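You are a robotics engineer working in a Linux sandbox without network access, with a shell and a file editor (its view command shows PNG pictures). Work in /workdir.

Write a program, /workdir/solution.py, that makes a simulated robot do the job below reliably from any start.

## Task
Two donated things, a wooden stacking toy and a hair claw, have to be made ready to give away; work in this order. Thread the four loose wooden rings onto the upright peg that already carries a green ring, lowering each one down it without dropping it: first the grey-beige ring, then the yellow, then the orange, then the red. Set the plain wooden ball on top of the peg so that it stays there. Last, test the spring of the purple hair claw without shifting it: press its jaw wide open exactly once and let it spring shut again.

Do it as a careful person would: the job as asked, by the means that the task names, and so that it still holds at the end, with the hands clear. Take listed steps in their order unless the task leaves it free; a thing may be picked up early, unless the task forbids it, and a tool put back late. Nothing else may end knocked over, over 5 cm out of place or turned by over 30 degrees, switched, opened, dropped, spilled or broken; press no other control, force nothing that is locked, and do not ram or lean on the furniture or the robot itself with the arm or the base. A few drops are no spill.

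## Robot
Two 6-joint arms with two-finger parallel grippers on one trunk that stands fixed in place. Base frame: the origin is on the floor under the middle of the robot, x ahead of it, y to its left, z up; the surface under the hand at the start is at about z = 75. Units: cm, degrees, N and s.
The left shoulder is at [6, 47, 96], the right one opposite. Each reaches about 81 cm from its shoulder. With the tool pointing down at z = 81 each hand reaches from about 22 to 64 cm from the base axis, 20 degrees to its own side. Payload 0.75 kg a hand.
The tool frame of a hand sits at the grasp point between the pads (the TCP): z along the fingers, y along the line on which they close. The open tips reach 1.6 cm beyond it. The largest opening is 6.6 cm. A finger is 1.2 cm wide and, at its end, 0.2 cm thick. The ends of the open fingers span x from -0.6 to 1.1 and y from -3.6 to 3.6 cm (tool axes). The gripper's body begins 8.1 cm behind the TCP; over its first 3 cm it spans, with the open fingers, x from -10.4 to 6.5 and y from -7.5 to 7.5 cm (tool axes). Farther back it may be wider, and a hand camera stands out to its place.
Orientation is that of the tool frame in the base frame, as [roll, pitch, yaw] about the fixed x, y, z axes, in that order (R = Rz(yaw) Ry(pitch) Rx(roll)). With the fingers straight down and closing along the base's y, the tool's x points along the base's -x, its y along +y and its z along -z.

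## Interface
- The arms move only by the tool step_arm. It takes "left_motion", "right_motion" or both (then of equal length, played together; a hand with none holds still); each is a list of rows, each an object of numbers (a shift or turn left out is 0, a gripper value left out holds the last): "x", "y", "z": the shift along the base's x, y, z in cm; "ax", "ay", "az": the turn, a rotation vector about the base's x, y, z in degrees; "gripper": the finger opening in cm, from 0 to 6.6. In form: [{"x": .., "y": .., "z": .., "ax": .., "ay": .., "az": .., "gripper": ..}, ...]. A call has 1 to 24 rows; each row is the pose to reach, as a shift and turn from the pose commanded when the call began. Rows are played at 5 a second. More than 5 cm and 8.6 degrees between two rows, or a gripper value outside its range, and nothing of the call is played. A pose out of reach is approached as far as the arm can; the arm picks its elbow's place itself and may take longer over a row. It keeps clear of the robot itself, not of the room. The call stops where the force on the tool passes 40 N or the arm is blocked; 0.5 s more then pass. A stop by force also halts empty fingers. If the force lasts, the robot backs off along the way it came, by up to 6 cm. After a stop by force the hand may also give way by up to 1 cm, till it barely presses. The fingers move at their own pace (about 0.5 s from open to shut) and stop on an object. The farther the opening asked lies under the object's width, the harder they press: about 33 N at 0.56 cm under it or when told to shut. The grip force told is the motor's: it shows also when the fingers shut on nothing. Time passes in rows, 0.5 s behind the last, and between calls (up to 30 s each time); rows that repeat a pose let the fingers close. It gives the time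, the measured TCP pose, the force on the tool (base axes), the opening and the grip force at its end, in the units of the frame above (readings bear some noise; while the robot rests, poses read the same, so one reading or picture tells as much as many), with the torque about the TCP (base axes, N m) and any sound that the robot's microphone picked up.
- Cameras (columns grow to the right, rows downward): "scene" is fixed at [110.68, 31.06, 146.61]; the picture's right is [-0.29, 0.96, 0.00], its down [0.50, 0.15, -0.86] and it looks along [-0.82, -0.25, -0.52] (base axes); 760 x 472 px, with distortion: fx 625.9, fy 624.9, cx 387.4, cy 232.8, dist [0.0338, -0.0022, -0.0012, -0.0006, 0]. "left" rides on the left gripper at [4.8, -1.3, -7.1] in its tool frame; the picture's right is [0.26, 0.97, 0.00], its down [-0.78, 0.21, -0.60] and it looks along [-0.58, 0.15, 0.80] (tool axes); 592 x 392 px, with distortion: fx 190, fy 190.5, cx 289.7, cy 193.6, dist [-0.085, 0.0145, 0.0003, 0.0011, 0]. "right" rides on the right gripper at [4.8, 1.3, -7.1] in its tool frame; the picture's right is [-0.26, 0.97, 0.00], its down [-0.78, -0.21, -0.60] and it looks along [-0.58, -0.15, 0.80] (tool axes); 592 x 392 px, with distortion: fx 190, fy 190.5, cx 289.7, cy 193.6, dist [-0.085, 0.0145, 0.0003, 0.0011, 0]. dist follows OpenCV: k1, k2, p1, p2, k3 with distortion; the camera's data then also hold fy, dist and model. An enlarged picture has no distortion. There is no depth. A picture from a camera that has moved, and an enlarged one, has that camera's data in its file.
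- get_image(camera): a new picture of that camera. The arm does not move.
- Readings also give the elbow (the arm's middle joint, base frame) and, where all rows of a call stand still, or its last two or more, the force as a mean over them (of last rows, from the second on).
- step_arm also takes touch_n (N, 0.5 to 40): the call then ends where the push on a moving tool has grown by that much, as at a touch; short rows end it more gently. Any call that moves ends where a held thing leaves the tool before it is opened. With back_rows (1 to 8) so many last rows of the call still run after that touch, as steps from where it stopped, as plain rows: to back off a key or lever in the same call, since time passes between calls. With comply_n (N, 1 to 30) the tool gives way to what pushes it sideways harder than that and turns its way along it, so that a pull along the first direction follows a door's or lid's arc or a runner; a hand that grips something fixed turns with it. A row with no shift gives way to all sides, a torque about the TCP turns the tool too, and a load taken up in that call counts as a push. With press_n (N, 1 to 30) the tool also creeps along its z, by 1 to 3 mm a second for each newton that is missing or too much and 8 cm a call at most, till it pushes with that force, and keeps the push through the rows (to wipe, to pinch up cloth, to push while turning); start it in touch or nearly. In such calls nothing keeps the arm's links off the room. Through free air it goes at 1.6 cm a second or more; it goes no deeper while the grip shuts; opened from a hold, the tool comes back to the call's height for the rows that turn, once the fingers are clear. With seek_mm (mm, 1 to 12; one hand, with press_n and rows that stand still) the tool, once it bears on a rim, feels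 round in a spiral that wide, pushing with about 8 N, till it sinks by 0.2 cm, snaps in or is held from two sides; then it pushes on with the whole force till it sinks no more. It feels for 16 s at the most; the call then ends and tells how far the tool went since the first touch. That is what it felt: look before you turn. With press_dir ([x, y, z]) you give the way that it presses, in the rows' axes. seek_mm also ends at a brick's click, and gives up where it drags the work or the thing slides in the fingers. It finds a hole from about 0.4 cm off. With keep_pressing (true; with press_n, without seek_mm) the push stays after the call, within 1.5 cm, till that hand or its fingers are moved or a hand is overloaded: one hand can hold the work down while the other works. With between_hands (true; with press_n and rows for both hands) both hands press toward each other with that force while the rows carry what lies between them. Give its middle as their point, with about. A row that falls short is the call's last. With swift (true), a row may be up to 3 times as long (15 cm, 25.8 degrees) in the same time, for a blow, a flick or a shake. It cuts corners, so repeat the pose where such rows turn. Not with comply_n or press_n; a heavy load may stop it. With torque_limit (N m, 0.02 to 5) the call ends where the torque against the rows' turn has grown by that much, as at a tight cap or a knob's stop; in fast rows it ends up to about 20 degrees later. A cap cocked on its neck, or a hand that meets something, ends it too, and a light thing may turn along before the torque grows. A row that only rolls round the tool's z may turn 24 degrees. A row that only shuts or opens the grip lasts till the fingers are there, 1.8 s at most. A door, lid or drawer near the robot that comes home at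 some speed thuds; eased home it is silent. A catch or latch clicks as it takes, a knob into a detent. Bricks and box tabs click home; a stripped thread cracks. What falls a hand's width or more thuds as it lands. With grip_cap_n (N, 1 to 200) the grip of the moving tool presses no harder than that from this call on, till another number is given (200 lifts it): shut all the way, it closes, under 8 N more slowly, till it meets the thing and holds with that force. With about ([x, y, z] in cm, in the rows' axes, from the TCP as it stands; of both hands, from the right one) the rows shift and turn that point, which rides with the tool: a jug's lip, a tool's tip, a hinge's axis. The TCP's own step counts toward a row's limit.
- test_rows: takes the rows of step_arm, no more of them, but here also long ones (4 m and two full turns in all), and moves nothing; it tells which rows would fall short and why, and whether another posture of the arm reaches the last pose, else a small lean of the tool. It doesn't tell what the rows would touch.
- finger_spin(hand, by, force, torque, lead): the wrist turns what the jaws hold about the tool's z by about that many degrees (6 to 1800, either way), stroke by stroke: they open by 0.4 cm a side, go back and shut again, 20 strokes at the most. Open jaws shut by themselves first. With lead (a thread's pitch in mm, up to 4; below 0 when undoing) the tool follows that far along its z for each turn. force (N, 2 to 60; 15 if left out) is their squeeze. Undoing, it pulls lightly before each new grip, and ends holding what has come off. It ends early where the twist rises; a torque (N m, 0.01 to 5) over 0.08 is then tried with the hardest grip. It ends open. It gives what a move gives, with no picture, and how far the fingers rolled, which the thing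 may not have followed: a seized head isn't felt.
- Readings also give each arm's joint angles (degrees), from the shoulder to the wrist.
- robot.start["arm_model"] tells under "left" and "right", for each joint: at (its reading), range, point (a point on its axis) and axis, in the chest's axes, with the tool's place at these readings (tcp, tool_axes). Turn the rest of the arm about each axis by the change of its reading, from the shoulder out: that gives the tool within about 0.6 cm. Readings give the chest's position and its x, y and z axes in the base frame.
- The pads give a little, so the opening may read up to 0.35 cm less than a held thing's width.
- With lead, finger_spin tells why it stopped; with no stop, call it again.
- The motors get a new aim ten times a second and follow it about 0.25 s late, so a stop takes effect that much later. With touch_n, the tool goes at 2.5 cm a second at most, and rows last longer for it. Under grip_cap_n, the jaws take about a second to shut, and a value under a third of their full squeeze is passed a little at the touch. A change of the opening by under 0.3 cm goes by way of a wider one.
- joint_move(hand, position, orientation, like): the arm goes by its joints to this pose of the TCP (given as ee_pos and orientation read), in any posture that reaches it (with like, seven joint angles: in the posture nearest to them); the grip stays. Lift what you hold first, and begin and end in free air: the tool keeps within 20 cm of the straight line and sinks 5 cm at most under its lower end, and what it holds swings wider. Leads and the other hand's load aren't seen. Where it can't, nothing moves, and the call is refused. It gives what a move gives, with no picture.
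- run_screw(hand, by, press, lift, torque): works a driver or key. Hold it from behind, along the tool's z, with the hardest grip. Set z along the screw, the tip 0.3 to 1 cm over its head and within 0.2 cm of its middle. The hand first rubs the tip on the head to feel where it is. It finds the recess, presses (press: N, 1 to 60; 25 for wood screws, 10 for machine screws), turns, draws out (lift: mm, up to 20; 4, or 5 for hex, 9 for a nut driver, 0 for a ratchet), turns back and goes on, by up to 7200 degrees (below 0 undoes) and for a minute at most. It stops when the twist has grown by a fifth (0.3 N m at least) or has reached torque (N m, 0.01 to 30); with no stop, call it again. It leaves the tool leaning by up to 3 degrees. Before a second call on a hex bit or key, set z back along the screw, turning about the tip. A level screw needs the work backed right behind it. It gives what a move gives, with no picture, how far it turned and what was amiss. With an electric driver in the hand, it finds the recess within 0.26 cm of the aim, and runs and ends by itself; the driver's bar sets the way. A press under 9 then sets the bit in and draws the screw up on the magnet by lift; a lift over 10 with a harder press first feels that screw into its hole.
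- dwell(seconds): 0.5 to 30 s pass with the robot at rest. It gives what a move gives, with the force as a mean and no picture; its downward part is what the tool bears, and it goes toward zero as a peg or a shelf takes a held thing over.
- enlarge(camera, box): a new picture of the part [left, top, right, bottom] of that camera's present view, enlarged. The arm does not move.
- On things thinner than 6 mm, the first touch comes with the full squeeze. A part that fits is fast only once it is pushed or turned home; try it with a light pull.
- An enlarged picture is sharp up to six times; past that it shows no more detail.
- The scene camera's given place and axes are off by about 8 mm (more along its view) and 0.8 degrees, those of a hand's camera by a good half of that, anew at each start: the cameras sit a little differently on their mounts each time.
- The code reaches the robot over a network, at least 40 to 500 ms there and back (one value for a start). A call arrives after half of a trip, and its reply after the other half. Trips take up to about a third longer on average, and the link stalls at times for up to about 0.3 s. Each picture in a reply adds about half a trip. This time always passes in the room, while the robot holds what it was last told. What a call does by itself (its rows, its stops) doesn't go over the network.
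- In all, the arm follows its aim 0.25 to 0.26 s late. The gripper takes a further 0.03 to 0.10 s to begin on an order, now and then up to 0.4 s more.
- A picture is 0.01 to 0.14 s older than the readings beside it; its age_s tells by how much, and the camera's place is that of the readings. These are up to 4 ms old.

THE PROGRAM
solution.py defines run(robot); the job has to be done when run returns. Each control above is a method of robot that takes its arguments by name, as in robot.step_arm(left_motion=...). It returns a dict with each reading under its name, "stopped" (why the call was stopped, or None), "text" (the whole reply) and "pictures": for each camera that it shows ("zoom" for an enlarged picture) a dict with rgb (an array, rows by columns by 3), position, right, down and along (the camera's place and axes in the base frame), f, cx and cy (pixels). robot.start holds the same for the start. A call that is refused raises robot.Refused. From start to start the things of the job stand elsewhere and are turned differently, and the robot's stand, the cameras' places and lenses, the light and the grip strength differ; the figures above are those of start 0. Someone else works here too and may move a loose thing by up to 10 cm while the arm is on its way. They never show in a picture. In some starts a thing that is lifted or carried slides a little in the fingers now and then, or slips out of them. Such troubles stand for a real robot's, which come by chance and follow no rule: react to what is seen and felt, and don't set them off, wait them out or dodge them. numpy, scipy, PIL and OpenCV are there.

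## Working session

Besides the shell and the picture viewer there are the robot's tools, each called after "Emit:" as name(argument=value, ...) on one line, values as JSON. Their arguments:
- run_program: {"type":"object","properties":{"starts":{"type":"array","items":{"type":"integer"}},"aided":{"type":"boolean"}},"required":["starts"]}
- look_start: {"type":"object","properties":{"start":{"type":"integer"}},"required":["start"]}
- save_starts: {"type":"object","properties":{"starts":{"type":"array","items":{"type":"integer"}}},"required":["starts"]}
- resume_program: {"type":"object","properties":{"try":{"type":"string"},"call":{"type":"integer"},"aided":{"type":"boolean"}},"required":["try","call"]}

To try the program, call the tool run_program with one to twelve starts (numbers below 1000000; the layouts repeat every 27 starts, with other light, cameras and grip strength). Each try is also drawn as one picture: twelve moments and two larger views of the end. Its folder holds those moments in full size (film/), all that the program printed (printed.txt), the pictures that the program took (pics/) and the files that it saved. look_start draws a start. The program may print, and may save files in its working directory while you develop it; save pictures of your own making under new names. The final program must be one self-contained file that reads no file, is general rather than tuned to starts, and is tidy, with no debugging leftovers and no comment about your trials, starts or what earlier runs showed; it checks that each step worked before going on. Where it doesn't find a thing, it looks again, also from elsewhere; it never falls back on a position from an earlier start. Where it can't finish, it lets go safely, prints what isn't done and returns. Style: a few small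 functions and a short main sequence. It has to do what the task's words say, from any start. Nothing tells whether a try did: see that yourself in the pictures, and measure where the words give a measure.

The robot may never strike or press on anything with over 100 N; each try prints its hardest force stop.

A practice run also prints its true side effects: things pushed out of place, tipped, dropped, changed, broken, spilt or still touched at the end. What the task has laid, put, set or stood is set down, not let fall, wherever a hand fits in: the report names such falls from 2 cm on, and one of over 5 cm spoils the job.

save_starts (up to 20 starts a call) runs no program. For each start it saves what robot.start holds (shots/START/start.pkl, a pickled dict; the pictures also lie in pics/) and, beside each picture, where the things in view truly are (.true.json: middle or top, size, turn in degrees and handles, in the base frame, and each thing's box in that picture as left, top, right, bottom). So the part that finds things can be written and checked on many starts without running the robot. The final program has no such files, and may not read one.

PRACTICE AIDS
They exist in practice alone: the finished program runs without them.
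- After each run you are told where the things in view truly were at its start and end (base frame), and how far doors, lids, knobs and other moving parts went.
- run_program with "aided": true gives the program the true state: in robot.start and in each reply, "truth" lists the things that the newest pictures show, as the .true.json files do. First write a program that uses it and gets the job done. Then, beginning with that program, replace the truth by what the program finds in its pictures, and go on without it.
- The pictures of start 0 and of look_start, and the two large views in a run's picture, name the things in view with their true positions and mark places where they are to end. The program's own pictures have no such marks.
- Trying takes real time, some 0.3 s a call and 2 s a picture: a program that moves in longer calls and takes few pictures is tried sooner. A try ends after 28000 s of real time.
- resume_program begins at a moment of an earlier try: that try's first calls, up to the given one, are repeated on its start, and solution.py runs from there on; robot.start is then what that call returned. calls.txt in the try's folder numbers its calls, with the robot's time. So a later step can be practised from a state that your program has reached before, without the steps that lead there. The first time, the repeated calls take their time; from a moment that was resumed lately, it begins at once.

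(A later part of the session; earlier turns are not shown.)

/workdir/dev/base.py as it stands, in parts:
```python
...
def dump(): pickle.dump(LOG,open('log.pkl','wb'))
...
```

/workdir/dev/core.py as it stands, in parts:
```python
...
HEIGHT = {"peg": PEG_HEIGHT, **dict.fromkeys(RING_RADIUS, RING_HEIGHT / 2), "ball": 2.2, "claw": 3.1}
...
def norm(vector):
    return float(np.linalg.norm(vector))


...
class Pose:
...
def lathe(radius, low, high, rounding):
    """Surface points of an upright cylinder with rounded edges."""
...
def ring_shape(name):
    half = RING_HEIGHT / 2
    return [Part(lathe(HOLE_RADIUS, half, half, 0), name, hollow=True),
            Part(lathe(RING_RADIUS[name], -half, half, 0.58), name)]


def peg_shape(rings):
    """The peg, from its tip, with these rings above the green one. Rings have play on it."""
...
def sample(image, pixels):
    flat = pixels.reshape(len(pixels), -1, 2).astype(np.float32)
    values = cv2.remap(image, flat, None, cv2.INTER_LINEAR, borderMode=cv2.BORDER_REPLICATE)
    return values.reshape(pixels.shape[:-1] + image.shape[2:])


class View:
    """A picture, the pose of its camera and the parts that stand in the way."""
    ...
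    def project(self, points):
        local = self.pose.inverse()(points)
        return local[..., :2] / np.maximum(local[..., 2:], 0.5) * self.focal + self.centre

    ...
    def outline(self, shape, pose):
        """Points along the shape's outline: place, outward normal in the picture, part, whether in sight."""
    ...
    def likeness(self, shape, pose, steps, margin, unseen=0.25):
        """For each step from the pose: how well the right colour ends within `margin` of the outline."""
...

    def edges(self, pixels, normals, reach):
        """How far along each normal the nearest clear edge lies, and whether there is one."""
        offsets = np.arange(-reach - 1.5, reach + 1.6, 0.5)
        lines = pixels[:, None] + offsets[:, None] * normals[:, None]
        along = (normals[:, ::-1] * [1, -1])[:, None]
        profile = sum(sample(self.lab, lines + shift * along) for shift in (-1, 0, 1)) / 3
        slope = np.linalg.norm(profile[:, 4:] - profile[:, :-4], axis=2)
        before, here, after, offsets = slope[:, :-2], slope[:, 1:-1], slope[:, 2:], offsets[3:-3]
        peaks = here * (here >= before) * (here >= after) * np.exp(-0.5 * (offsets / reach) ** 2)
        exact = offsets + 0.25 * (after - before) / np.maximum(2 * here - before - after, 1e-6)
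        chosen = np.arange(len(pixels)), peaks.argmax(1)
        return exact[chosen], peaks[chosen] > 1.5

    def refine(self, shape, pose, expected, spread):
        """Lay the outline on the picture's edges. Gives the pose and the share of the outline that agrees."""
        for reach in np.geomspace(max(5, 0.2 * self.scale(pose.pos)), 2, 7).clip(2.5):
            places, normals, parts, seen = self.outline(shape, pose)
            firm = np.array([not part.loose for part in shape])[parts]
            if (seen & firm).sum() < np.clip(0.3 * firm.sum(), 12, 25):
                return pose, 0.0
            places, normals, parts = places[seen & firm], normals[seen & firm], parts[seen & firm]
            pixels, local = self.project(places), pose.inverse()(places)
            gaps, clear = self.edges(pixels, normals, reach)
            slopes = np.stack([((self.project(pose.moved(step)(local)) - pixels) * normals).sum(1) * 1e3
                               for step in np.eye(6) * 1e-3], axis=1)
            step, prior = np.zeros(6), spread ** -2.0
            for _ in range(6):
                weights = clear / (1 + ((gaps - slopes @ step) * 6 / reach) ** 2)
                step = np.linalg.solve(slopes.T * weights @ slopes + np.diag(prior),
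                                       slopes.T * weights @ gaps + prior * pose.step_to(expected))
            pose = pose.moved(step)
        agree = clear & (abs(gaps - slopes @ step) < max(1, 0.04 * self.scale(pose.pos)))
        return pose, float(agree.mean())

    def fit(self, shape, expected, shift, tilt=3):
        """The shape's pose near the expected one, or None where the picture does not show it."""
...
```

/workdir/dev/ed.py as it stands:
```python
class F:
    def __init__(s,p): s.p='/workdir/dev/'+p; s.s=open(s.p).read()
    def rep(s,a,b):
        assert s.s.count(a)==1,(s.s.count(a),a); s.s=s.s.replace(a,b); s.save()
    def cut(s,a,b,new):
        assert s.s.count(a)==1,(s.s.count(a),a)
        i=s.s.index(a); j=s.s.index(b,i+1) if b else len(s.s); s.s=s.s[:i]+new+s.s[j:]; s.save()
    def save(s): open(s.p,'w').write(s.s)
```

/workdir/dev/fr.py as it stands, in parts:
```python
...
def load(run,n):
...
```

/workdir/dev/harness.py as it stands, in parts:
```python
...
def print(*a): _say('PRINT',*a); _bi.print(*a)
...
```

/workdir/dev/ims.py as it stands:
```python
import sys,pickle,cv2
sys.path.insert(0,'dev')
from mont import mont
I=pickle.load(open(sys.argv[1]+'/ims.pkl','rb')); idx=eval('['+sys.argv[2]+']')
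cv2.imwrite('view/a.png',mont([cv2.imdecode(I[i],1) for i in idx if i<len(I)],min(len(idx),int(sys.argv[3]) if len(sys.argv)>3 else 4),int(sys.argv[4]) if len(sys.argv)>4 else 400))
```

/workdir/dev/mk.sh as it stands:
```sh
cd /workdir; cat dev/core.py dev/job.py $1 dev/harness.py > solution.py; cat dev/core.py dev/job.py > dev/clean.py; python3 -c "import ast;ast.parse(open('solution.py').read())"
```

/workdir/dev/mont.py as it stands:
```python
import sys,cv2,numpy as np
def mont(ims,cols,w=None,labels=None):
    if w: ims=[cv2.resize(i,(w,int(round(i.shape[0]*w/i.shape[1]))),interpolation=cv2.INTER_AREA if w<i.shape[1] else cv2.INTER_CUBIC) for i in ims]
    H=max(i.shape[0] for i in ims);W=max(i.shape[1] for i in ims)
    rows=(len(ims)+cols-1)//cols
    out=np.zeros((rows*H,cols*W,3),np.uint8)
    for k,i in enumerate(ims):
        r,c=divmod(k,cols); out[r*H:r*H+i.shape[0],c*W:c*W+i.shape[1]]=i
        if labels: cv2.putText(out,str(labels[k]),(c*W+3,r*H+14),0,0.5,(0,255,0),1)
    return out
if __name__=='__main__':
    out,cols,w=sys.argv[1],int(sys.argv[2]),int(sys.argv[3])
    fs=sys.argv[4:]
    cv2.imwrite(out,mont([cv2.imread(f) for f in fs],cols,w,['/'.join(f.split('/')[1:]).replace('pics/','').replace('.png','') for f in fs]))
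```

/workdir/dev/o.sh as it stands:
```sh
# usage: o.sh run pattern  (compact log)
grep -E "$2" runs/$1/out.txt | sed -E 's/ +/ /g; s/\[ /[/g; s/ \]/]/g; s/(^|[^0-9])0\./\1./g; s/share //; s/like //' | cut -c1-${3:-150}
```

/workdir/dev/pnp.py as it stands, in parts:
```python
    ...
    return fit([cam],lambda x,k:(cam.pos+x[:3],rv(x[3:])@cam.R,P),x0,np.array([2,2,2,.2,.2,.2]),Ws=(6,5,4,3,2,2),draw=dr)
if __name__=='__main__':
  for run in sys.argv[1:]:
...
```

Emit:
resume_program(try="010_start0", call=246, aided=true)

```text
start 0: the program ran to its end; ended at 551 s after 28 calls; force stops 0; side effects: none; picture: runs/011_start0/film.png
truly, at the start (base frame, cm): stacking ring middle [53.7, -21.6, 75.9], turned -84.0 degrees; stacking peg middle [39.0, -28.0, 81.3], turned -90.0 degrees; stacking ring middle [43.4, -19.8, 75.9], turned -9.0 degrees; stacking ring middle [39.0, -39.1, 75.9], turned 85.0 degrees; stacking ring middle [29.3, -25.8, 75.9], turned -129.0 degrees; wooden ball middle [50.8, -2.4, 77.2], turned -67.0 degrees; hair claw jaw middle [35.8, -5.0, 76.7], turned to -0.0 degrees (shut 0.0, open 60.0); packing card middle [47.0, 54.0, 75.0], turned -90.0 degrees; stacking ring middle [39.0, -28.0, 77.7], turned -90.0 degrees; ink pad middle [59.0, 50.0, 75.8], turned -90.0 degrees; rubber stamp middle [57.0, 60.0, 78.9], turned -90.0 degrees; gift box lid middle [54.9, 22.0, 83.9], turned -88.0 degrees; nail polish bottle cap middle [53.1, -61.7, 79.5], turned -90.0 degrees; song book middle [56.1, -38.0, 75.6], turned -102.0 degrees; gift box middle [54.9, 22.0, 79.8], turned -88.0 degrees; nail polish bottle cap middle [52.5, -64.7, 79.5], turned -90.0 degrees
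truly, at the end (base frame, cm): stacking ring middle [38.6, -26.7, 79.6], turned -31.0 degrees; stacking peg middle [38.7, -26.8, 81.3], turned -92.0 degrees; stacking ring middle [38.7, -26.7, 81.4], turned 97.0 degrees; stacking ring middle [38.6, -26.6, 83.3], turned 32.0 degrees; stacking ring middle [38.6, -26.7, 85.1], turned -60.0 degrees; wooden ball middle [38.7, -26.7, 88.3], turned -79.0 degrees; hair claw jaw middle [35.9, -5.0, 76.7], turned to -0.0 degrees (shut 0.0, open 60.0); hair claw middle [33.5, -5.0, 77.2], turned -90.0 degrees; stacking ring middle [38.7, -26.8, 77.7], turned -93.0 degrees; gift box middle [54.9, 22.0, 79.8], turned -88.0 degrees; gift box lid middle [54.9, 22.0, 83.9], turned -88.0 degrees; packing card middle [47.0, 54.0, 75.0], turned -90.0 degrees; ink pad middle [59.0, 50.0, 75.8], turned -90.0 degrees; rubber stamp middle [57.0, 60.0, 78.9], turned -90.0 degrees; song book middle [56.1, -38.0, 75.6], turned -102.0 degrees; kitchen scale tare button middle [68.4, 46.5, 76.9], slid to -0.0 (shut 0.0, open 0.2)
truly, parts that move: hair claw jaw turns from 0 (shut) to 60 (open) degrees: -0 at the start, -0 to 60 on the way, -0 at the end; kitchen scale tare button slides from 0 (shut) to 2 (open) mm: -0 at the start, -0 to -0 on the way, -0 at the end
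3 2.99 0.0 [34.74, -4.36, 80.5]  -0.0 [34.6, -5.0, 78.1] 0
2.4 2.68 0.0 [34.74, -4.32, 80.52] stopped in row 3 (right hand): the held thing left 1.0 [34.7, -5.0, 78.1] 0
2 2.14 2.8 [34.74, -4.26, 80.64] stopped in row 2 (right hand): the held thing left 33.2 [34.9, -4.9, 78.0] 11
1.6 1.73 3.1 [34.74, -4.24, 80.67] stopped in row 2 (right hand): the held thing left 41.2 [34.7, -4.9, 77.8] 20
1.2 1.62 3.3 [34.72, -4.24, 80.67] stopped in row 3 (right hand): the held thing left 58.6 [34.7, -5.0, 77.7] 29
0.8 1.02 12.9 [34.76, -4.3, 80.65]  60.0 [34.7, -5.0, 77.7] 29
0 1.03 30.0 [34.73, -4.26, 80.66]  60.0 [34.7, -5.0, 77.7] 30
0.8 1.01 14.2 [34.71, -4.23, 80.67]  60.0 [34.7, -4.9, 77.7] 30
1.2 1.19 4.3 [34.73, -4.27, 80.67]  43.4 [34.7, -5.0, 77.8] 20
1.6 1.68 3.1 [34.74, -4.3, 80.65]  39.3 [34.7, -5.1, 77.8] 20
2 2.08 2.5 [34.72, -4.27, 80.66]  24.6 [34.7, -5.0, 78.0] 12
2.4 2.43 2.2 [34.71, -4.27, 80.66]  9.0 [34.7, -5.0, 78.1] 5
3 3.02 0.1 [34.7, -4.27, 80.65]  -0.0 [34.7, -5.0, 78.1] 0
4 4.03 0.0 [34.69, -4.26, 80.66]  -0.0 [34.7, -5.0, 78.1] 0
```

```bash
cd /workdir; cat > solution.py <<'E'
def run(robot):
    def go(ws,**k):
        r=robot.step_arm(right_motion=[{'gripper':w} for w in ws],**k)
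        p=robot.enlarge(camera='right',box=[190,90,390,260])
        t={x['name']:x for x in p['truth']}
        print(ws,r['time'],r['right_width'],r['right_finger_force'],r['right_ee_pos'],(r['stopped'] or '')[:17],t['hair claw jaw']['now'],t['hair claw jaw']['pivot'],t['hair claw jaw']['axis'],t.get('hair claw',{}).get('tilt'))
    for i in range(2):
        go([0]*3); go([0]*3); go([4]*3)
    go([0]*3); go([1,1.5,2,2.5,3,3.5,4,4])
    for cap in (15,7):
        go([0]*3,grip_cap_n=cap); go([0]*3); go([0]*3); go([4]*3)
E
```

```text
(no output)
```

Emit:
resume_program(try="010_start0", call=246, aided=true)

```text
start 0: the program ran to its end; ended at 560 s after 32 calls; force stops 0; side effects: none; picture: runs/012_start0/film.png
truly, at the start (base frame, cm): stacking ring middle [53.7, -21.6, 75.9], turned -84.0 degrees; stacking peg middle [39.0, -28.0, 81.3], turned -90.0 degrees; stacking ring middle [43.4, -19.8, 75.9], turned -9.0 degrees; stacking ring middle [39.0, -39.1, 75.9], turned 85.0 degrees; stacking ring middle [29.3, -25.8, 75.9], turned -129.0 degrees; wooden ball middle [50.8, -2.4, 77.2], turned -67.0 degrees; hair claw jaw middle [35.8, -5.0, 76.7], turned to -0.0 degrees (shut 0.0, open 60.0); packing card middle [47.0, 54.0, 75.0], turned -90.0 degrees; stacking ring middle [39.0, -28.0, 77.7], turned -90.0 degrees; ink pad middle [59.0, 50.0, 75.8], turned -90.0 degrees; rubber stamp middle [57.0, 60.0, 78.9], turned -90.0 degrees; gift box lid middle [54.9, 22.0, 83.9], turned -88.0 degrees; nail polish bottle cap middle [53.1, -61.7, 79.5], turned -90.0 degrees; song book middle [56.1, -38.0, 75.6], turned -102.0 degrees; gift box middle [54.9, 22.0, 79.8], turned -88.0 degrees; nail polish bottle cap middle [52.5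, -64.7, 79.5], turned -90.0 degrees
truly, at the end (base frame, cm): stacking ring middle [38.6, -26.7, 79.6], turned -31.0 degrees; stacking peg middle [38.7, -26.8, 81.3], turned -92.0 degrees; stacking ring middle [38.7, -26.7, 81.4], turned 97.0 degrees; stacking ring middle [38.6, -26.6, 83.3], turned 32.0 degrees; stacking ring middle [38.6, -26.7, 85.1], turned -60.0 degrees; wooden ball middle [38.7, -26.7, 88.3], turned -79.0 degrees; hair claw jaw middle [36.3, -4.4, 76.7], turned to -0.0 degrees (shut 0.0, open 60.0); hair claw middle [33.8, -4.4, 77.2], turned -90.0 degrees; stacking ring middle [38.7, -26.8, 77.7], turned -93.0 degrees; gift box middle [54.9, 22.0, 79.8], turned -88.0 degrees; gift box lid middle [54.9, 22.0, 83.9], turned -88.0 degrees; packing card middle [47.0, 54.0, 75.0], turned -90.0 degrees; ink pad middle [59.0, 50.0, 75.8], turned -90.0 degrees; rubber stamp middle [57.0, 60.0, 78.9], turned -90.0 degrees; song book middle [56.1, -38.0, 75.6], turned -102.0 degrees; kitchen scale tare button middle [68.4, 46.5, 76.9], slid to -0.0 (shut 0.0, open 0.2)
truly, parts that move: hair claw jaw turns from 0 (shut) to 60 (open) degrees: -0 at the start, -0 to 60 on the way, -0 at the end; kitchen scale tare button slides from 0 (shut) to 2 (open) mm: -0 at the start, -0 to -0 on the way, -0 at the end
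[0, 0, 0] 525.6 0.99 33.3 [34.71, -4.24, 80.67]  60.0 [34.5, -4.9, 77.9] [0.0, -1.0, 0.0] 34
[0, 0, 0] 527.5 0.99 32.9 [34.71, -4.26, 80.65]  60.0 [34.5, -4.9, 77.9] [0.0, -1.0, 0.0] 34
[4, 4, 4] 529.5 4.05 0.1 [34.75, -4.33, 80.63]  -0.0 [34.8, -4.6, 78.1] [0.05, -1.0, 0.0] 0
[0, 0, 0] 531.5 0.98 33.2 [34.85, -4.27, 80.77]  60.0 [34.8, -4.6, 77.7] [0.0, -1.0, -0.02] 30
[0, 0, 0] 533.4 0.98 33.5 [34.83, -4.28, 80.75]  60.0 [34.8, -4.6, 77.7] [0.0, -1.0, -0.02] 30
[4, 4, 4] 535.4 4.01 0.0 [34.75, -4.39, 80.69]  -0.0 [34.8, -4.7, 78.1] [-0.06, -1.0, 0.0] 0
[0, 0, 0] 537.5 1.01 32.4 [34.93, -4.33, 80.83]  60.0 [34.8, -4.6, 77.7] [0.01, -1.0, -0.03] 31
[1, 1.5, 2, 2.5, 3, 3.5, 4, 4] 540.7 4.04 0.1 [34.84, -4.26, 80.8]  -0.0 [34.8, -4.4, 78.1] [0.01, -1.0, 0.0] 0
[0, 0, 0] 544.2 1.23 11.2 [34.94, -4.3, 80.79]  60.0 [35.3, -4.3, 77.9] [-0.01, -1.0, 0.0] 13
[0, 0, 0] 546.0 1.03 17.2 [34.8, -4.3, 80.8]  60.0 [34.8, -4.4, 77.7] [0.0, -1.0, 0.0] 29
[0, 0, 0] 547.8 1.03 17.1 [34.8, -4.31, 80.78]  60.0 [34.8, -4.4, 77.6] [0.0, -1.0, 0.0] 29
[4, 4, 4] 549.9 4.03 0.2 [34.84, -4.35, 80.76]  -0.0 [35.0, -4.5, 78.1] [-0.01, -1.0, 0.0] 0
[0, 0, 0] 553.5 1.63 4.5 [34.83, -4.27, 80.8]  38.8 [35.2, -4.4, 78.0] [0.0, -1.0, 0.0] 4
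[0, 0, 0] 555.4 1.63 3.9 [34.84, -4.26, 80.8]  38.8 [35.2, -4.4, 78.0] [0.0, -1.0, 0.0] 4
[0, 0, 0] 557.2 1.63 4.7 [34.84, -4.25, 80.8]  38.8 [35.2, -4.4, 78.0] [0.0, -1.0, 0.0] 4
[4, 4, 4] 559.3 4.04 0.1 [34.85, -4.27, 80.78]  -0.0 [35.0, -4.4, 78.1] [0.0, -1.0, 0.0] 0
```

```bash
cd /workdir; cat > dev/al.py <<'E'
import sys,pickle,numpy as np
np.set_printoptions(precision=1,suppress=True,linewidth=200,sign=' ')
f3=lambda v:'('+','.join(f'{10*x:.0f}' for x in v)+')'
for r in sys.argv[1:]:
    F=pickle.load(open(f'runs/{r}/fits.pkl','rb')); line=''; print('==',r); last=None
    for i,(a,b) in enumerate(zip(F,F[1:])):
        if 'measure' in a['by'] and 'measure' in b['by'] and b['name']=='peg' and a['name']!='peg' and a['src'][0]==b['src'][0] and b['true'] is not None and a['true'] is not None:
            u=b['true'][:2]-[6,-47]; u/=np.hypot(*u); M=np.array([[u[0],u[1],0],[-u[1],u[0],0],[0,0,1]])
            rel=M@(a['true']-b['true']); err=M@(a['got'][0]-b['got'][0])-rel; low='lower' in a['by']
            if not low and last!='align': print(line); line=f"{a['name'][:3]} #{i}"
            if low and last=='align': line+=f' TRUE{f3(rel[:2])}'
            line+=f" {f3(err)}{'' if b['ok'] else 'X'}"; last='lower' if low else 'align'
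    print(line)
E
python3 dev/al.py 010_start0 010_start22 010_start5; for r in 010_start0 010_start22 010_start5; do sh dev/o.sh $r . | grep -B2 PRINT; done
```

```text
== 010_start0

gre #28 (-4,2,3) (-2,1,2) TRUE(1,0) (-2,1,3) (-2,1,3) (-1,0,2) (-2,-1,1) (-2,-2,-0)
yel #53 (-5,2,4) (-1,1,2) TRUE(1,-1) (-2,1,3)
yel #59 (-3,2,3) (-1,1,2) TRUE(1,0) (0,1,5) (-3,1,1) (-2,0,0) (-2,-2,-1)
ora #81 (-0,1,0) (-1,0,0) TRUE(1,2) (-0,1,2) (1,0,1) (-1,-0,0) (-2,-3,0)
red #126 (-2,2,0) (-0,0,0) TRUE(0,0) (-0,1,-1) (-1,0,-1) (-1,1,1)
bal #144 (0,1,-7) (2,-1,-6) TRUE(-1,1) (1,0,-7) (1,-2,-2)
== 010_start22

gre #43 (-5,1,3) (-1,1,1) TRUE(1,-2) (-3,0,-0) (-2,0,6) (-1,0,3) (-2,-0,-0) (-0,-1,-1)
yel #68 (-3,1,3) (-1,1,1) TRUE(1,-0) (-1,0,3) (-1,0,2) (-0,-0,1) (-2,-0,-0)
ora #93 (-1,0,0) (-1,1,1) TRUE(0,0) (-0,0,1) (-1,-0,1) (-1,-1,2) (-2,0,-0)
red #114 (-1,1,-0) (-0,0,-0) TRUE(0,0) (0,-0,1) (1,0,1) (0,2,1)
bal #134 (-2,1,-2) (0,1,-2) TRUE(-0,-1) (-1,1,-1) (0,1,-1)
bal #142 (-4,2,-1) (-2,1,-1) TRUE(2,-1) (-2,1,-1) (-2,1,-2)X
== 010_start5

gre #47 (-2,0,1) (-1,0,1) TRUE(1,0) (-2,0,2) (-2,-0,2) (-2,0,2) (-2,0,-1) (-1,0,-1)
yel #72 (-3,0,1) (-2,-1,1) TRUE(1,0) (-2,0,2) (-2,-0,2) (-2,1,1) (-1,0,-0)
ora #94 (-1,-0,1) (-1,-1,-0) TRUE(1,0) (-1,-0,2) (0,-0,1) (-0,0,1) (-1,-0,-1)
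red #115 (-0,-0,-1) (-1,-0,0) TRUE(0,0) (0,0,1) (-1,-0,1) (-2,0,1)
bal #133 (-0,0,-2) (-1,-0,-1) TRUE(1,0) (-1,-0,-1) (-1,0,-1)
 71 157s fit#58 peg .84 .83 ok d [.07 -.04 -.11] [-.7 -1. .] err [.15 .13 .34] true [38.9, -27.3, 81.3] tilt 0
 72 161s mv [.03 .01 -1.07] miss [.06 .08 .48] F [-5.3, -1.5, -1.2] w 5.59
 72 161s PRINT Trying again: the yellow ring does not go down the peg.
--
146 315s mv [.03 .05 -1.83] miss [-.02 -.08 .02] F [-1.4, .0, -.3] w 6.47
147 315s fit#101 red .97 .45 NO d [.11 -.08 -.] [.3 3.9 -.] err [-1.78 .62 -.61] true [29.3, -25.8, 75.9] tilt 0
147 315s PRINT Trying again: the red ring is not where it was.
--
165 352s mv [-. .05 -1.91] miss [.01 -.04 -.02] F [-1.2, -1.5, 1.7] w 6.47
166 352s fit#113 red .98 .44 NO d [.06 -.14 -.02] [.3 3.9 -.] err [-1.8 .59 -.63] true [29.3, -25.8, 75.9] tilt 0
166 352s PRINT Trying again: the red ring is not where it was.
190 437s !! None ["right hand out of reach, approached as far as the arm can: row 2 (row 2: the arm can't take that pose from this posture; short by .
190 437s mv [.03 -.03 -.8] miss [.16 -.01 .64] F [2.8, -1.8, 3.9] w 4.41
190 437s PRINT Trying again: the ball does not go down the peg.
 16 37s mv [.21 .18 .12] miss [.05 -.02 -.05] F [-1.5, -3.4, -.7] w 6.61
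 17 37s fit#26 grey-beige .21 .34 NO d [.26 -1.32 .08] [3.6 8.3 .] err [-4.43 3.65 .24] true [55.7, -26.0, 75.9] tilt 0
 17 37s PRINT Trying again: the grey-beige ring is not where it was.
```

```bash
cd /workdir; sh dev/o.sh 010_start0 . | awk '$1>=66 && $1<=72' | cut -c1-120;  python3 - <<'E'
import pickle
L=pickle.load(open('runs/010_start22/log.pkl','rb'))
for i in range(176,206):
    n,k,x=L[i]
    if 'right_joint angles' in x: print(i,x['right_ee_pos'],x['right_joint angles'],x['right_wrist_force'][2],'OOR' if 'out of reach' in x['text'] else '')
print(L[0][2]['arm_model']['right']['range'])
E
python3 dev/ims.py runs/010_start0 "101,30,31,55,56,145,147,128,129" 3 560
```

```text
 66 149s mv [2.84 2.55 -4.34] miss [.01 -.01 .22] F [2.6, 2.8, 1.7] w 5.59
 67 149s fit#55 yellow .88 1.00 ok d [.01 . -.01] [. -.3 -.] err [-.05 .18 .61] true [41.9, -25.5, 90.3] tilt 1
 67 149s fit#56 peg .99 1.00 ok d [-.31 -.26 .26] [-.4 -1.8 -.] err [.08 .16 .45] true [38.9, -27.3, 81.3] tilt 0
 68 153s mv [-2.88 -1.8 -1.45] miss [-.08 -.05 -.21] F [7.7, 6.1, -1.3] w 5.59
 69 155s mv [.08 .05 .21] miss [-. -.09 -.09] F [5.8, 4.6, -2.7] w 5.59
 70 157s mv [. .09 .09] miss [-.03 -.01 -.03] F [6.1, 2.7, -2.4] w 5.59
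 70 157s < align None at [38.75 -27.2 90.54] lean 26 w 5.59
 70 157s > lower yellow
 71 157s fit#57 yellow .88 .99 ok d [-.01 -.01 .01] [. .2 -.] err [-.08 .17 .64] true [39.0, -27.3, 88.8] tilt 2
 71 157s fit#58 peg .84 .83 ok d [.07 -.04 -.11] [-.7 -1. .] err [.15 .13 .34] true [38.9, -27.3, 81.3] tilt 0
 72 161s mv [.03 .01 -1.07] miss [.06 .08 .48] F [-5.3, -1.5, -1.2] w 5.59
 72 161s PRINT Trying again: the yellow ring does not go down the peg.
 72 161s > align yellow
176 [57.24, 2.05, 77.96] [40.9, 64.0, 0.0, 49.0, 24.9, 25.0, -29.1] 0.7 
177 [57.97, 2.65, 95.38] [40.9, 55.1, 0.0, 32.8, 13.8, 48.4, -15.6] 3.6 
178 [36.22, -29.84, 98.16] [29.1, -22.9, 0.0, 140.6, 3.2, 16.1, 0.1] -1.4 
180 [44.77, -25.49, 92.09] [28.7, 2.9, 0.0, 126.4, 6.1, 7.8, -3.2] -4.0 
182 [44.2, -25.95, 91.05] [28.2, 3.1, 0.0, 129.0, 18.3, 4.5, -15.1] -4.6 
183 [44.41, -25.99, 91.2] [28.3, 3.2, 0.0, 128.6, 11.8, 4.6, -8.4] -2.5 
184 [44.35, -25.79, 91.11] [28.2, 3.3, 0.0, 128.6, 20.3, 4.6, -17.8] -1.1 
185 [44.45, -26.05, 91.09] [28.1, 3.3, 0.0, 128.6, 13.7, 4.5, -10.4] 1.2 
186 [44.32, -25.95, 91.05] [28.2, 3.3, 0.0, 128.8, 18.4, 4.3, -15.3] 1.2 
188 [44.34, -25.93, 89.75] [28.2, 5.2, 0.0, 129.3, 29.2, 2.5, -25.9] -2.5 
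190 [44.53, -25.97, 89.59] [28.3, 5.7, 0.0, 129.4, 32.7, 1.3, -29.6] 3.9 OOR
191 [44.43, -26.15, 94.16] [28.1, -0.6, 0.0, 125.7, 3.7, 12.3, -0.7] 0.1 
192 [36.52, -30.21, 96.73] [27.7, -20.5, 0.0, 140.6, 6.8, 16.3, -3.9] -1.4 
194 [45.0, -25.17, 92.02] [28.8, 3.6, 0.0, 125.6, 8.0, 7.8, -4.6] -3.5 
196 [44.53, -25.9, 90.85] [28.0, 3.9, 0.0, 128.5, 22.9, 4.1, -20.2] -2.0 
197 [44.71, -25.9, 90.94] [28.1, 4.0, 0.0, 128.1, 13.1, 4.3, -10.1] -2.0 
198 [44.51, -25.89, 90.77] [28.2, 4.0, 0.0, 128.4, 16.1, 4.3, -12.9] -1.9 
199 [44.75, -25.68, 91.09] [28.2, 4.0, 0.0, 128.0, 19.7, 4.1, -17.1] -2.2 
200 [44.56, -26.0, 90.76] [27.9, 4.0, 0.0, 128.5, 22.5, 4.2, -19.5] -2.7 
201 [44.57, -26.03, 90.77] [27.9, 4.0, 0.0, 128.3, 17.8, 4.7, -14.5] -2.2 
202 [44.6, -25.82, 90.87] [28.3, 4.0, 0.0, 128.3, 12.0, 4.3, -8.9] -1.6 
204 [44.43, -25.83, 89.78] [28.3, 5.4, 0.0, 129.0, 26.8, 2.6, -24.0] -2.7 
[[-175.0, 175.0], [-104.0, 70.0], [0.0, 0.0], [2.0, 178.0], [-175.0, 175.0], [-105.0, 126.0], [-175.0, 175.0]]
```

View /workdir/view/a.png

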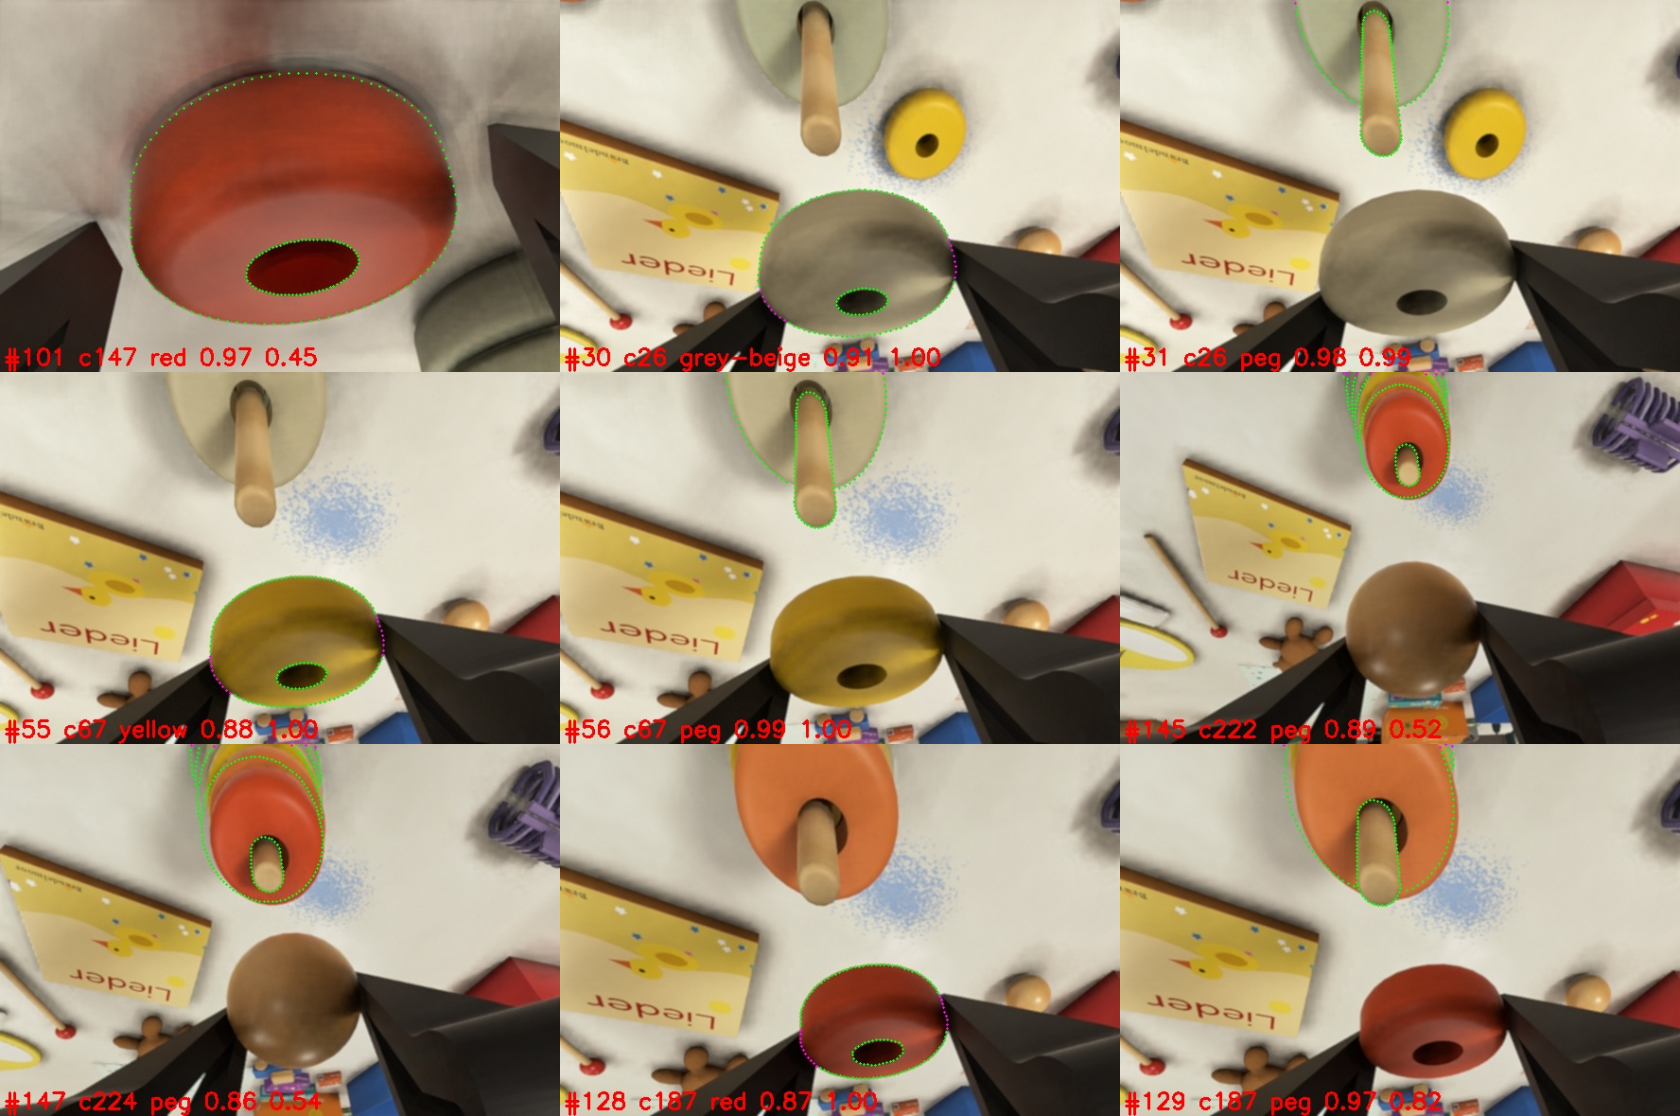

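```bash
cd /workdir; cat > dev/bench.py <<'E'
import sys,pickle,glob,os,cv2,numpy as np,time
sys.path.insert(0,'dev'); import clean as S
from multiprocessing import Pool
cv2.setNumThreads(1)
np.set_printoptions(precision=2,suppress=True,linewidth=200)
def load(r):
    F=pickle.load(open(f'runs/{r}/fits.pkl','rb')); ix=f'runs/{r}/ix.pkl'
    if not os.path.exists(ix): pickle.dump({int(cv2.imread(p).sum()):p for p in glob.glob(f'runs/{r}/pics/*.png')},open(ix,'wb'))
    ix=pickle.load(open(ix,'rb'))
    for i,f in enumerate(F): f['file']=ix.get(f['src'][4]); f['id']=f'{r}#{i}'
    return F
def view(f):
    _,p,pose,tint,_=f['src']; v=S.View({**p,'rgb':cv2.imread(f['file'])[...,::-1].copy()},S.Pose(*pose),tint); v.hidden=cv2.imdecode(f['hidden'],0); return v
def shape(f):
    n=f['name']
    if n=='peg': return S.peg_shape(list(S.RING_RADIUS)[:f['parts']-3])
    return {'ball':S.BALL_SHAPE,'claw':S.CLAW_SHAPE}.get(n) or S.ring_shape(n)[-f['parts']:]
def refit(f,draw=False):
    v=view(f); sh=shape(f); R=[]; o=v.refine
    def g(*a,**k): R.append(o(*a,**k)); return R[-1]
    v.refine=g; out=v.fit(sh,S.Pose(*f['expected']),*f['a'],**f['k']); p,share=next((r for r in R if r[0] is out),None) or max(R,key=lambda r:r[1])
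    lk=v.likeness(sh,p,np.zeros((1,6)),.25,np.nan)[0] if share else 0
    im=None
    if draw:
        im=v.rgb[...,::-1].copy(); pl,_,_,seen=v.outline(sh,p)
        for u,s in zip(v.project(pl),seen): cv2.circle(im,tuple(int(round(np.clip(x,-1e4,1e4))) for x in u),1,(0,255,0) if s else (255,0,255),-1)
        cv2.putText(im,f"{f['id']} {share:.2f} {lk:.2f}",(4,im.shape[0]-8),0,.8,(0,0,255),2)
    return dict(pos=p.pos,axes=p.axes,share=share,like=lk,ok=bool(out),im=im)
def pairs(runs):
    P=[]
    for r in runs:
        F=load(r)
        for a,b in zip(F,F[1:]):
            if 'measure' in a['by'] and b['name']=='peg' and a['name']!='peg' and a['src'][0]==b['src'][0] and b['true'] is not None and a['true'] is not None and a['file']: P.append((a,b))
    return P
def rel(ab):
    a,b=ab; u=b['true'][:2]-a['src'][2][0][:2]; u/=np.hypot(*u); M=np.array([[u[0],u[1],0],[-u[1],u[0],0],[0,0,1]]); A,B=refit(a),refit(b)
    return M@(A['pos']-B['pos']-a['true']+b['true']),A,B
if __name__=='__main__':
    P=[p for p in pairs(sys.argv[1:]) if p[0]['true'][2]-S.HEIGHT[p[0]['name']]>87.65]; t=time.time(); O=Pool(2).map(rel,P); G={}
    for (a,b),(e,A,B) in zip(P,O):
        gap=a['true'][2]-S.HEIGHT[a['name']]-87.6; G.setdefault(('far' if gap>4 else 'near' if gap>1.3 else 'over',a['name']),[]).append((e,A,B,b['id']))
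    for k in sorted(G):
        E=np.array([g[0] for g in G[k]])*10
        print(k,len(E),'mean',E.mean(0).round(1),'sd',E.std(0).round(1),'min share',round(min(g[1]['share'] for g in G[k]),2),round(min(g[2]['share'] for g in G[k]),2),'like',round(min(g[2]['like'] for g in G[k]),2),[g[3] for g in G[k] if not(g[1]['ok'] and g[2]['ok'])])
    print(time.time()-t)
E
export OMP_NUM_THREADS=1 OPENBLAS_NUM_THREADS=1; sh dev/mk.sh; python3 dev/bench.py 010_start0 010_start22 010_start5
python3 - <<'E'
import sys; sys.path.insert(0,'dev')
from ed import F
c=F('core.py')
c.rep('''    def edges(self, pixels, normals, reach):
        """How far along each normal the nearest clear edge lies, and whether there is one."""''','''    def edges(self, pixels, normals, colours, reach):
        """How far along each normal the colour ends at a clear edge, and whether there is one."""''')
c.rep('''        exact = offsets''','''        for colour in set(colours):
            peaks[colours == colour] *= 0.4 + 0.6 * sample(self.masks[colour], lines[colours == colour, :-6])
        exact = offsets''')
c.rep("peaks[chosen] > 1.5","here[chosen] * (peaks[chosen] > 0) > 1.5")
c.rep("self.edges(pixels, normals, reach)","self.edges(pixels, normals, np.array([part.colour for part in shape])[parts], reach)")
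E
sh dev/mk.sh; python3 dev/bench.py 010_start0 010_start22 010_start5
```

```text
('far', 'ball') 4 mean [-1.6  0.9 -2.8] sd [1.8 0.6 2.3] min share 0.97 0.69 like 0.52 []
('far', 'grey-beige') 3 mean [-3.6  0.6  2.3] sd [1.3 0.3 1. ] min share 0.89 0.94 like 0.82 []
('far', 'orange') 3 mean [-1.2  0.1  0.6] sd [0.4 0.3 0.3] min share 0.89 0.81 like 0.78 []
('far', 'red') 3 mean [-1.1  0.5 -0.3] sd [0.8 0.5 0.6] min share 0.88 0.87 like 0.7 []
('far', 'yellow') 4 mean [-3.7  0.7  2.8] sd [0.8 0.6 1.3] min share 0.87 0.88 like 0.81 []
('near', 'ball') 4 mean [-0.1  0.3 -2.3] sd [1.4 0.4 2.4] min share 0.97 0.86 like 0.54 []
('near', 'grey-beige') 3 mean [-1.4  0.3  1.2] sd [0.4 0.5 0.3] min share 0.91 0.95 like 0.97 []
('near', 'orange') 3 mean [-0.8  0.   0.3] sd [0.1 0.7 0.4] min share 0.88 0.96 like 0.84 []
('near', 'red') 3 mean [-0.3 -0.   0. ] sd [0.2 0.4 0.3] min share 0.87 0.9 like 0.82 []
('near', 'yellow') 4 mean [-1.4  0.2  1.3] sd [0.1 0.7 0.4] min share 0.88 0.97 like 0.98 []
('over', 'ball') 5 mean [-0.2  0.  -2.4] sd [1.4 1.2 2.4] min share 0.87 0.76 like 0.63 []
('over', 'grey-beige') 3 mean [-2.4  0.1  1.5] sd [0.7 0.  1.3] min share 0.93 0.93 like 0.82 []
('over', 'orange') 3 mean [-0.5  0.2  1.5] sd [0.3 0.5 0.6] min share 0.9 0.79 like 0.72 []
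('over', 'red') 3 mean [0.1 0.3 0.4] sd [0.3 0.4 1. ] min share 0.88 0.87 like 0.71 []
('over', 'yellow') 4 mean [-1.2  0.5  3.2] sd [0.8 0.3 1.2] min share 0.88 0.84 like 0.76 []
40.81453204154968
('far', 'ball') 4 mean [-1.2  0.9 -2.9] sd [1.2 0.6 2.2] min share 0.97 0.68 like 0.52 []
('far', 'grey-beige') 3 mean [-3.4  0.6  2.1] sd [1.2 0.3 0.9] min share 0.89 0.94 like 0.82 []
('far', 'orange') 3 mean [-1.3  0.1  0.8] sd [0.2 0.2 0.3] min share 0.89 0.89 like 0.76 []
('far', 'red') 3 mean [-1.1  0.5 -0.3] sd [0.8 0.5 0.6] min share 0.88 0.87 like 0.7 []
('far', 'yellow') 4 mean [-3.6  0.7  2.7] sd [0.9 0.6 1.5] min share 0.87 0.89 like 0.81 []
('near', 'ball') 4 mean [-0.2  0.3 -2.3] sd [1.4 0.4 2.4] min share 0.97 0.86 like 0.54 []
('near', 'grey-beige') 3 mean [-1.4  0.3  1.2] sd [0.4 0.5 0.3] min share 0.9 0.95 like 0.97 []
('near', 'orange') 3 mean [-0.8  0.   0.3] sd [0.1 0.7 0.4] min share 0.88 0.96 like 0.84 []
('near', 'red') 3 mean [-0.6 -0.   0.3] sd [0.3 0.4 0.1] min share 0.88 0.9 like 0.83 []
('near', 'yellow') 4 mean [-1.4  0.2  1.3] sd [0.1 0.7 0.4] min share 0.88 0.97 like 0.98 []
('over', 'ball') 5 mean [-1.   0.6 -2.2] sd [0.6 0.7 1.8] min share 0.87 0.67 like 0.72 []
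('over', 'grey-beige') 3 mean [-2.4  0.1  1.5] sd [0.7 0.  1.3] min share 0.93 0.93 like 0.82 []
('over', 'orange') 3 mean [-0.6  0.2  1.5] sd [0.3 0.5 0.6] min share 0.9 0.79 like 0.72 []
('over', 'red') 3 mean [0.1 0.3 0.4] sd [0.3 0.4 1.1] min share 0.87 0.87 like 0.71 []
('over', 'yellow') 4 mean [-1.9  0.5  2.6] sd [1.2 0.3 1.7] min share 0.88 0.82 like 0.76 []
35.10867214202881
```

```bash
cd /workdir; export OMP_NUM_THREADS=1 OPENBLAS_NUM_THREADS=1; cat > dev/scan.py <<'E'
from bench import *
FS=[f for r in ['010_start0','010_start22','010_start5'] for f in load(r) if f['name'] in S.RING_RADIUS and f['ok'] and f['parts']==2 and 'survey' not in f['by'] and 'lower' not in f['by'] and f['a'][0]<.7][::3]
V=[view(f) for f in FS]
def ev(q):
    h,ro,hr,hz=q; o=[]
    for f,v in zip(FS,V):
        n=f['name']; sh=[S.Part(S.lathe(hr,h/2-hz,h/2-hz,0),n,True),S.Part(S.lathe(S.RING_RADIUS[n],-h/2,h/2,ro),n)]
        p0=S.Pose(*f['got']); p,s=v.refine(sh,p0,p0,np.array([.3,.3,.3,4,4,.01]))
        pl,nr,pa,se=v.outline(sh,p); g,c=v.edges(v.project(pl),nr,np.array([n]*len(pl)),2.5); m=se&c
        o.append((np.minimum(abs(g[m]),1).mean(),s,np.median(g[m&(pa==0)]),S.norm(p.pos-v.pose.pos)-S.norm(p0.pos-v.pose.pos)))
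    return np.mean(o,0).round(3)
Q=[(1.8,.58,.85,0),(1.85,.58,.85,0),(1.85,.65,.85,0),(1.85,.52,.85,0),(1.85,.58,.83,0),(1.85,.58,.87,0),(1.85,.62,.85,0),(1.85,.7,.85,0)]
np.set_printoptions(precision=3)
for q,o in zip(Q,Pool(2).map(ev,Q)): print(q,o)
E
python3 dev/scan.py
```

```text
(1.8, 0.58, 0.85, 0) [ 0.329  0.977  0.32  -0.001]
(1.85, 0.58, 0.85, 0) [0.209 0.998 0.132 0.049]
(1.85, 0.65, 0.85, 0) [ 0.312  0.985  0.463 -0.009]
(1.85, 0.52, 0.85, 0) [ 0.295  0.997 -0.125  0.108]
(1.85, 0.58, 0.83, 0) [ 0.303  0.998 -0.514  0.057]
(1.85, 0.58, 0.87, 0) [0.368 0.968 0.733 0.054]
(1.85, 0.62, 0.85, 0) [0.245 0.994 0.329 0.016]
(1.85, 0.7, 0.85, 0) [ 0.41   0.939  0.677 -0.054]
```

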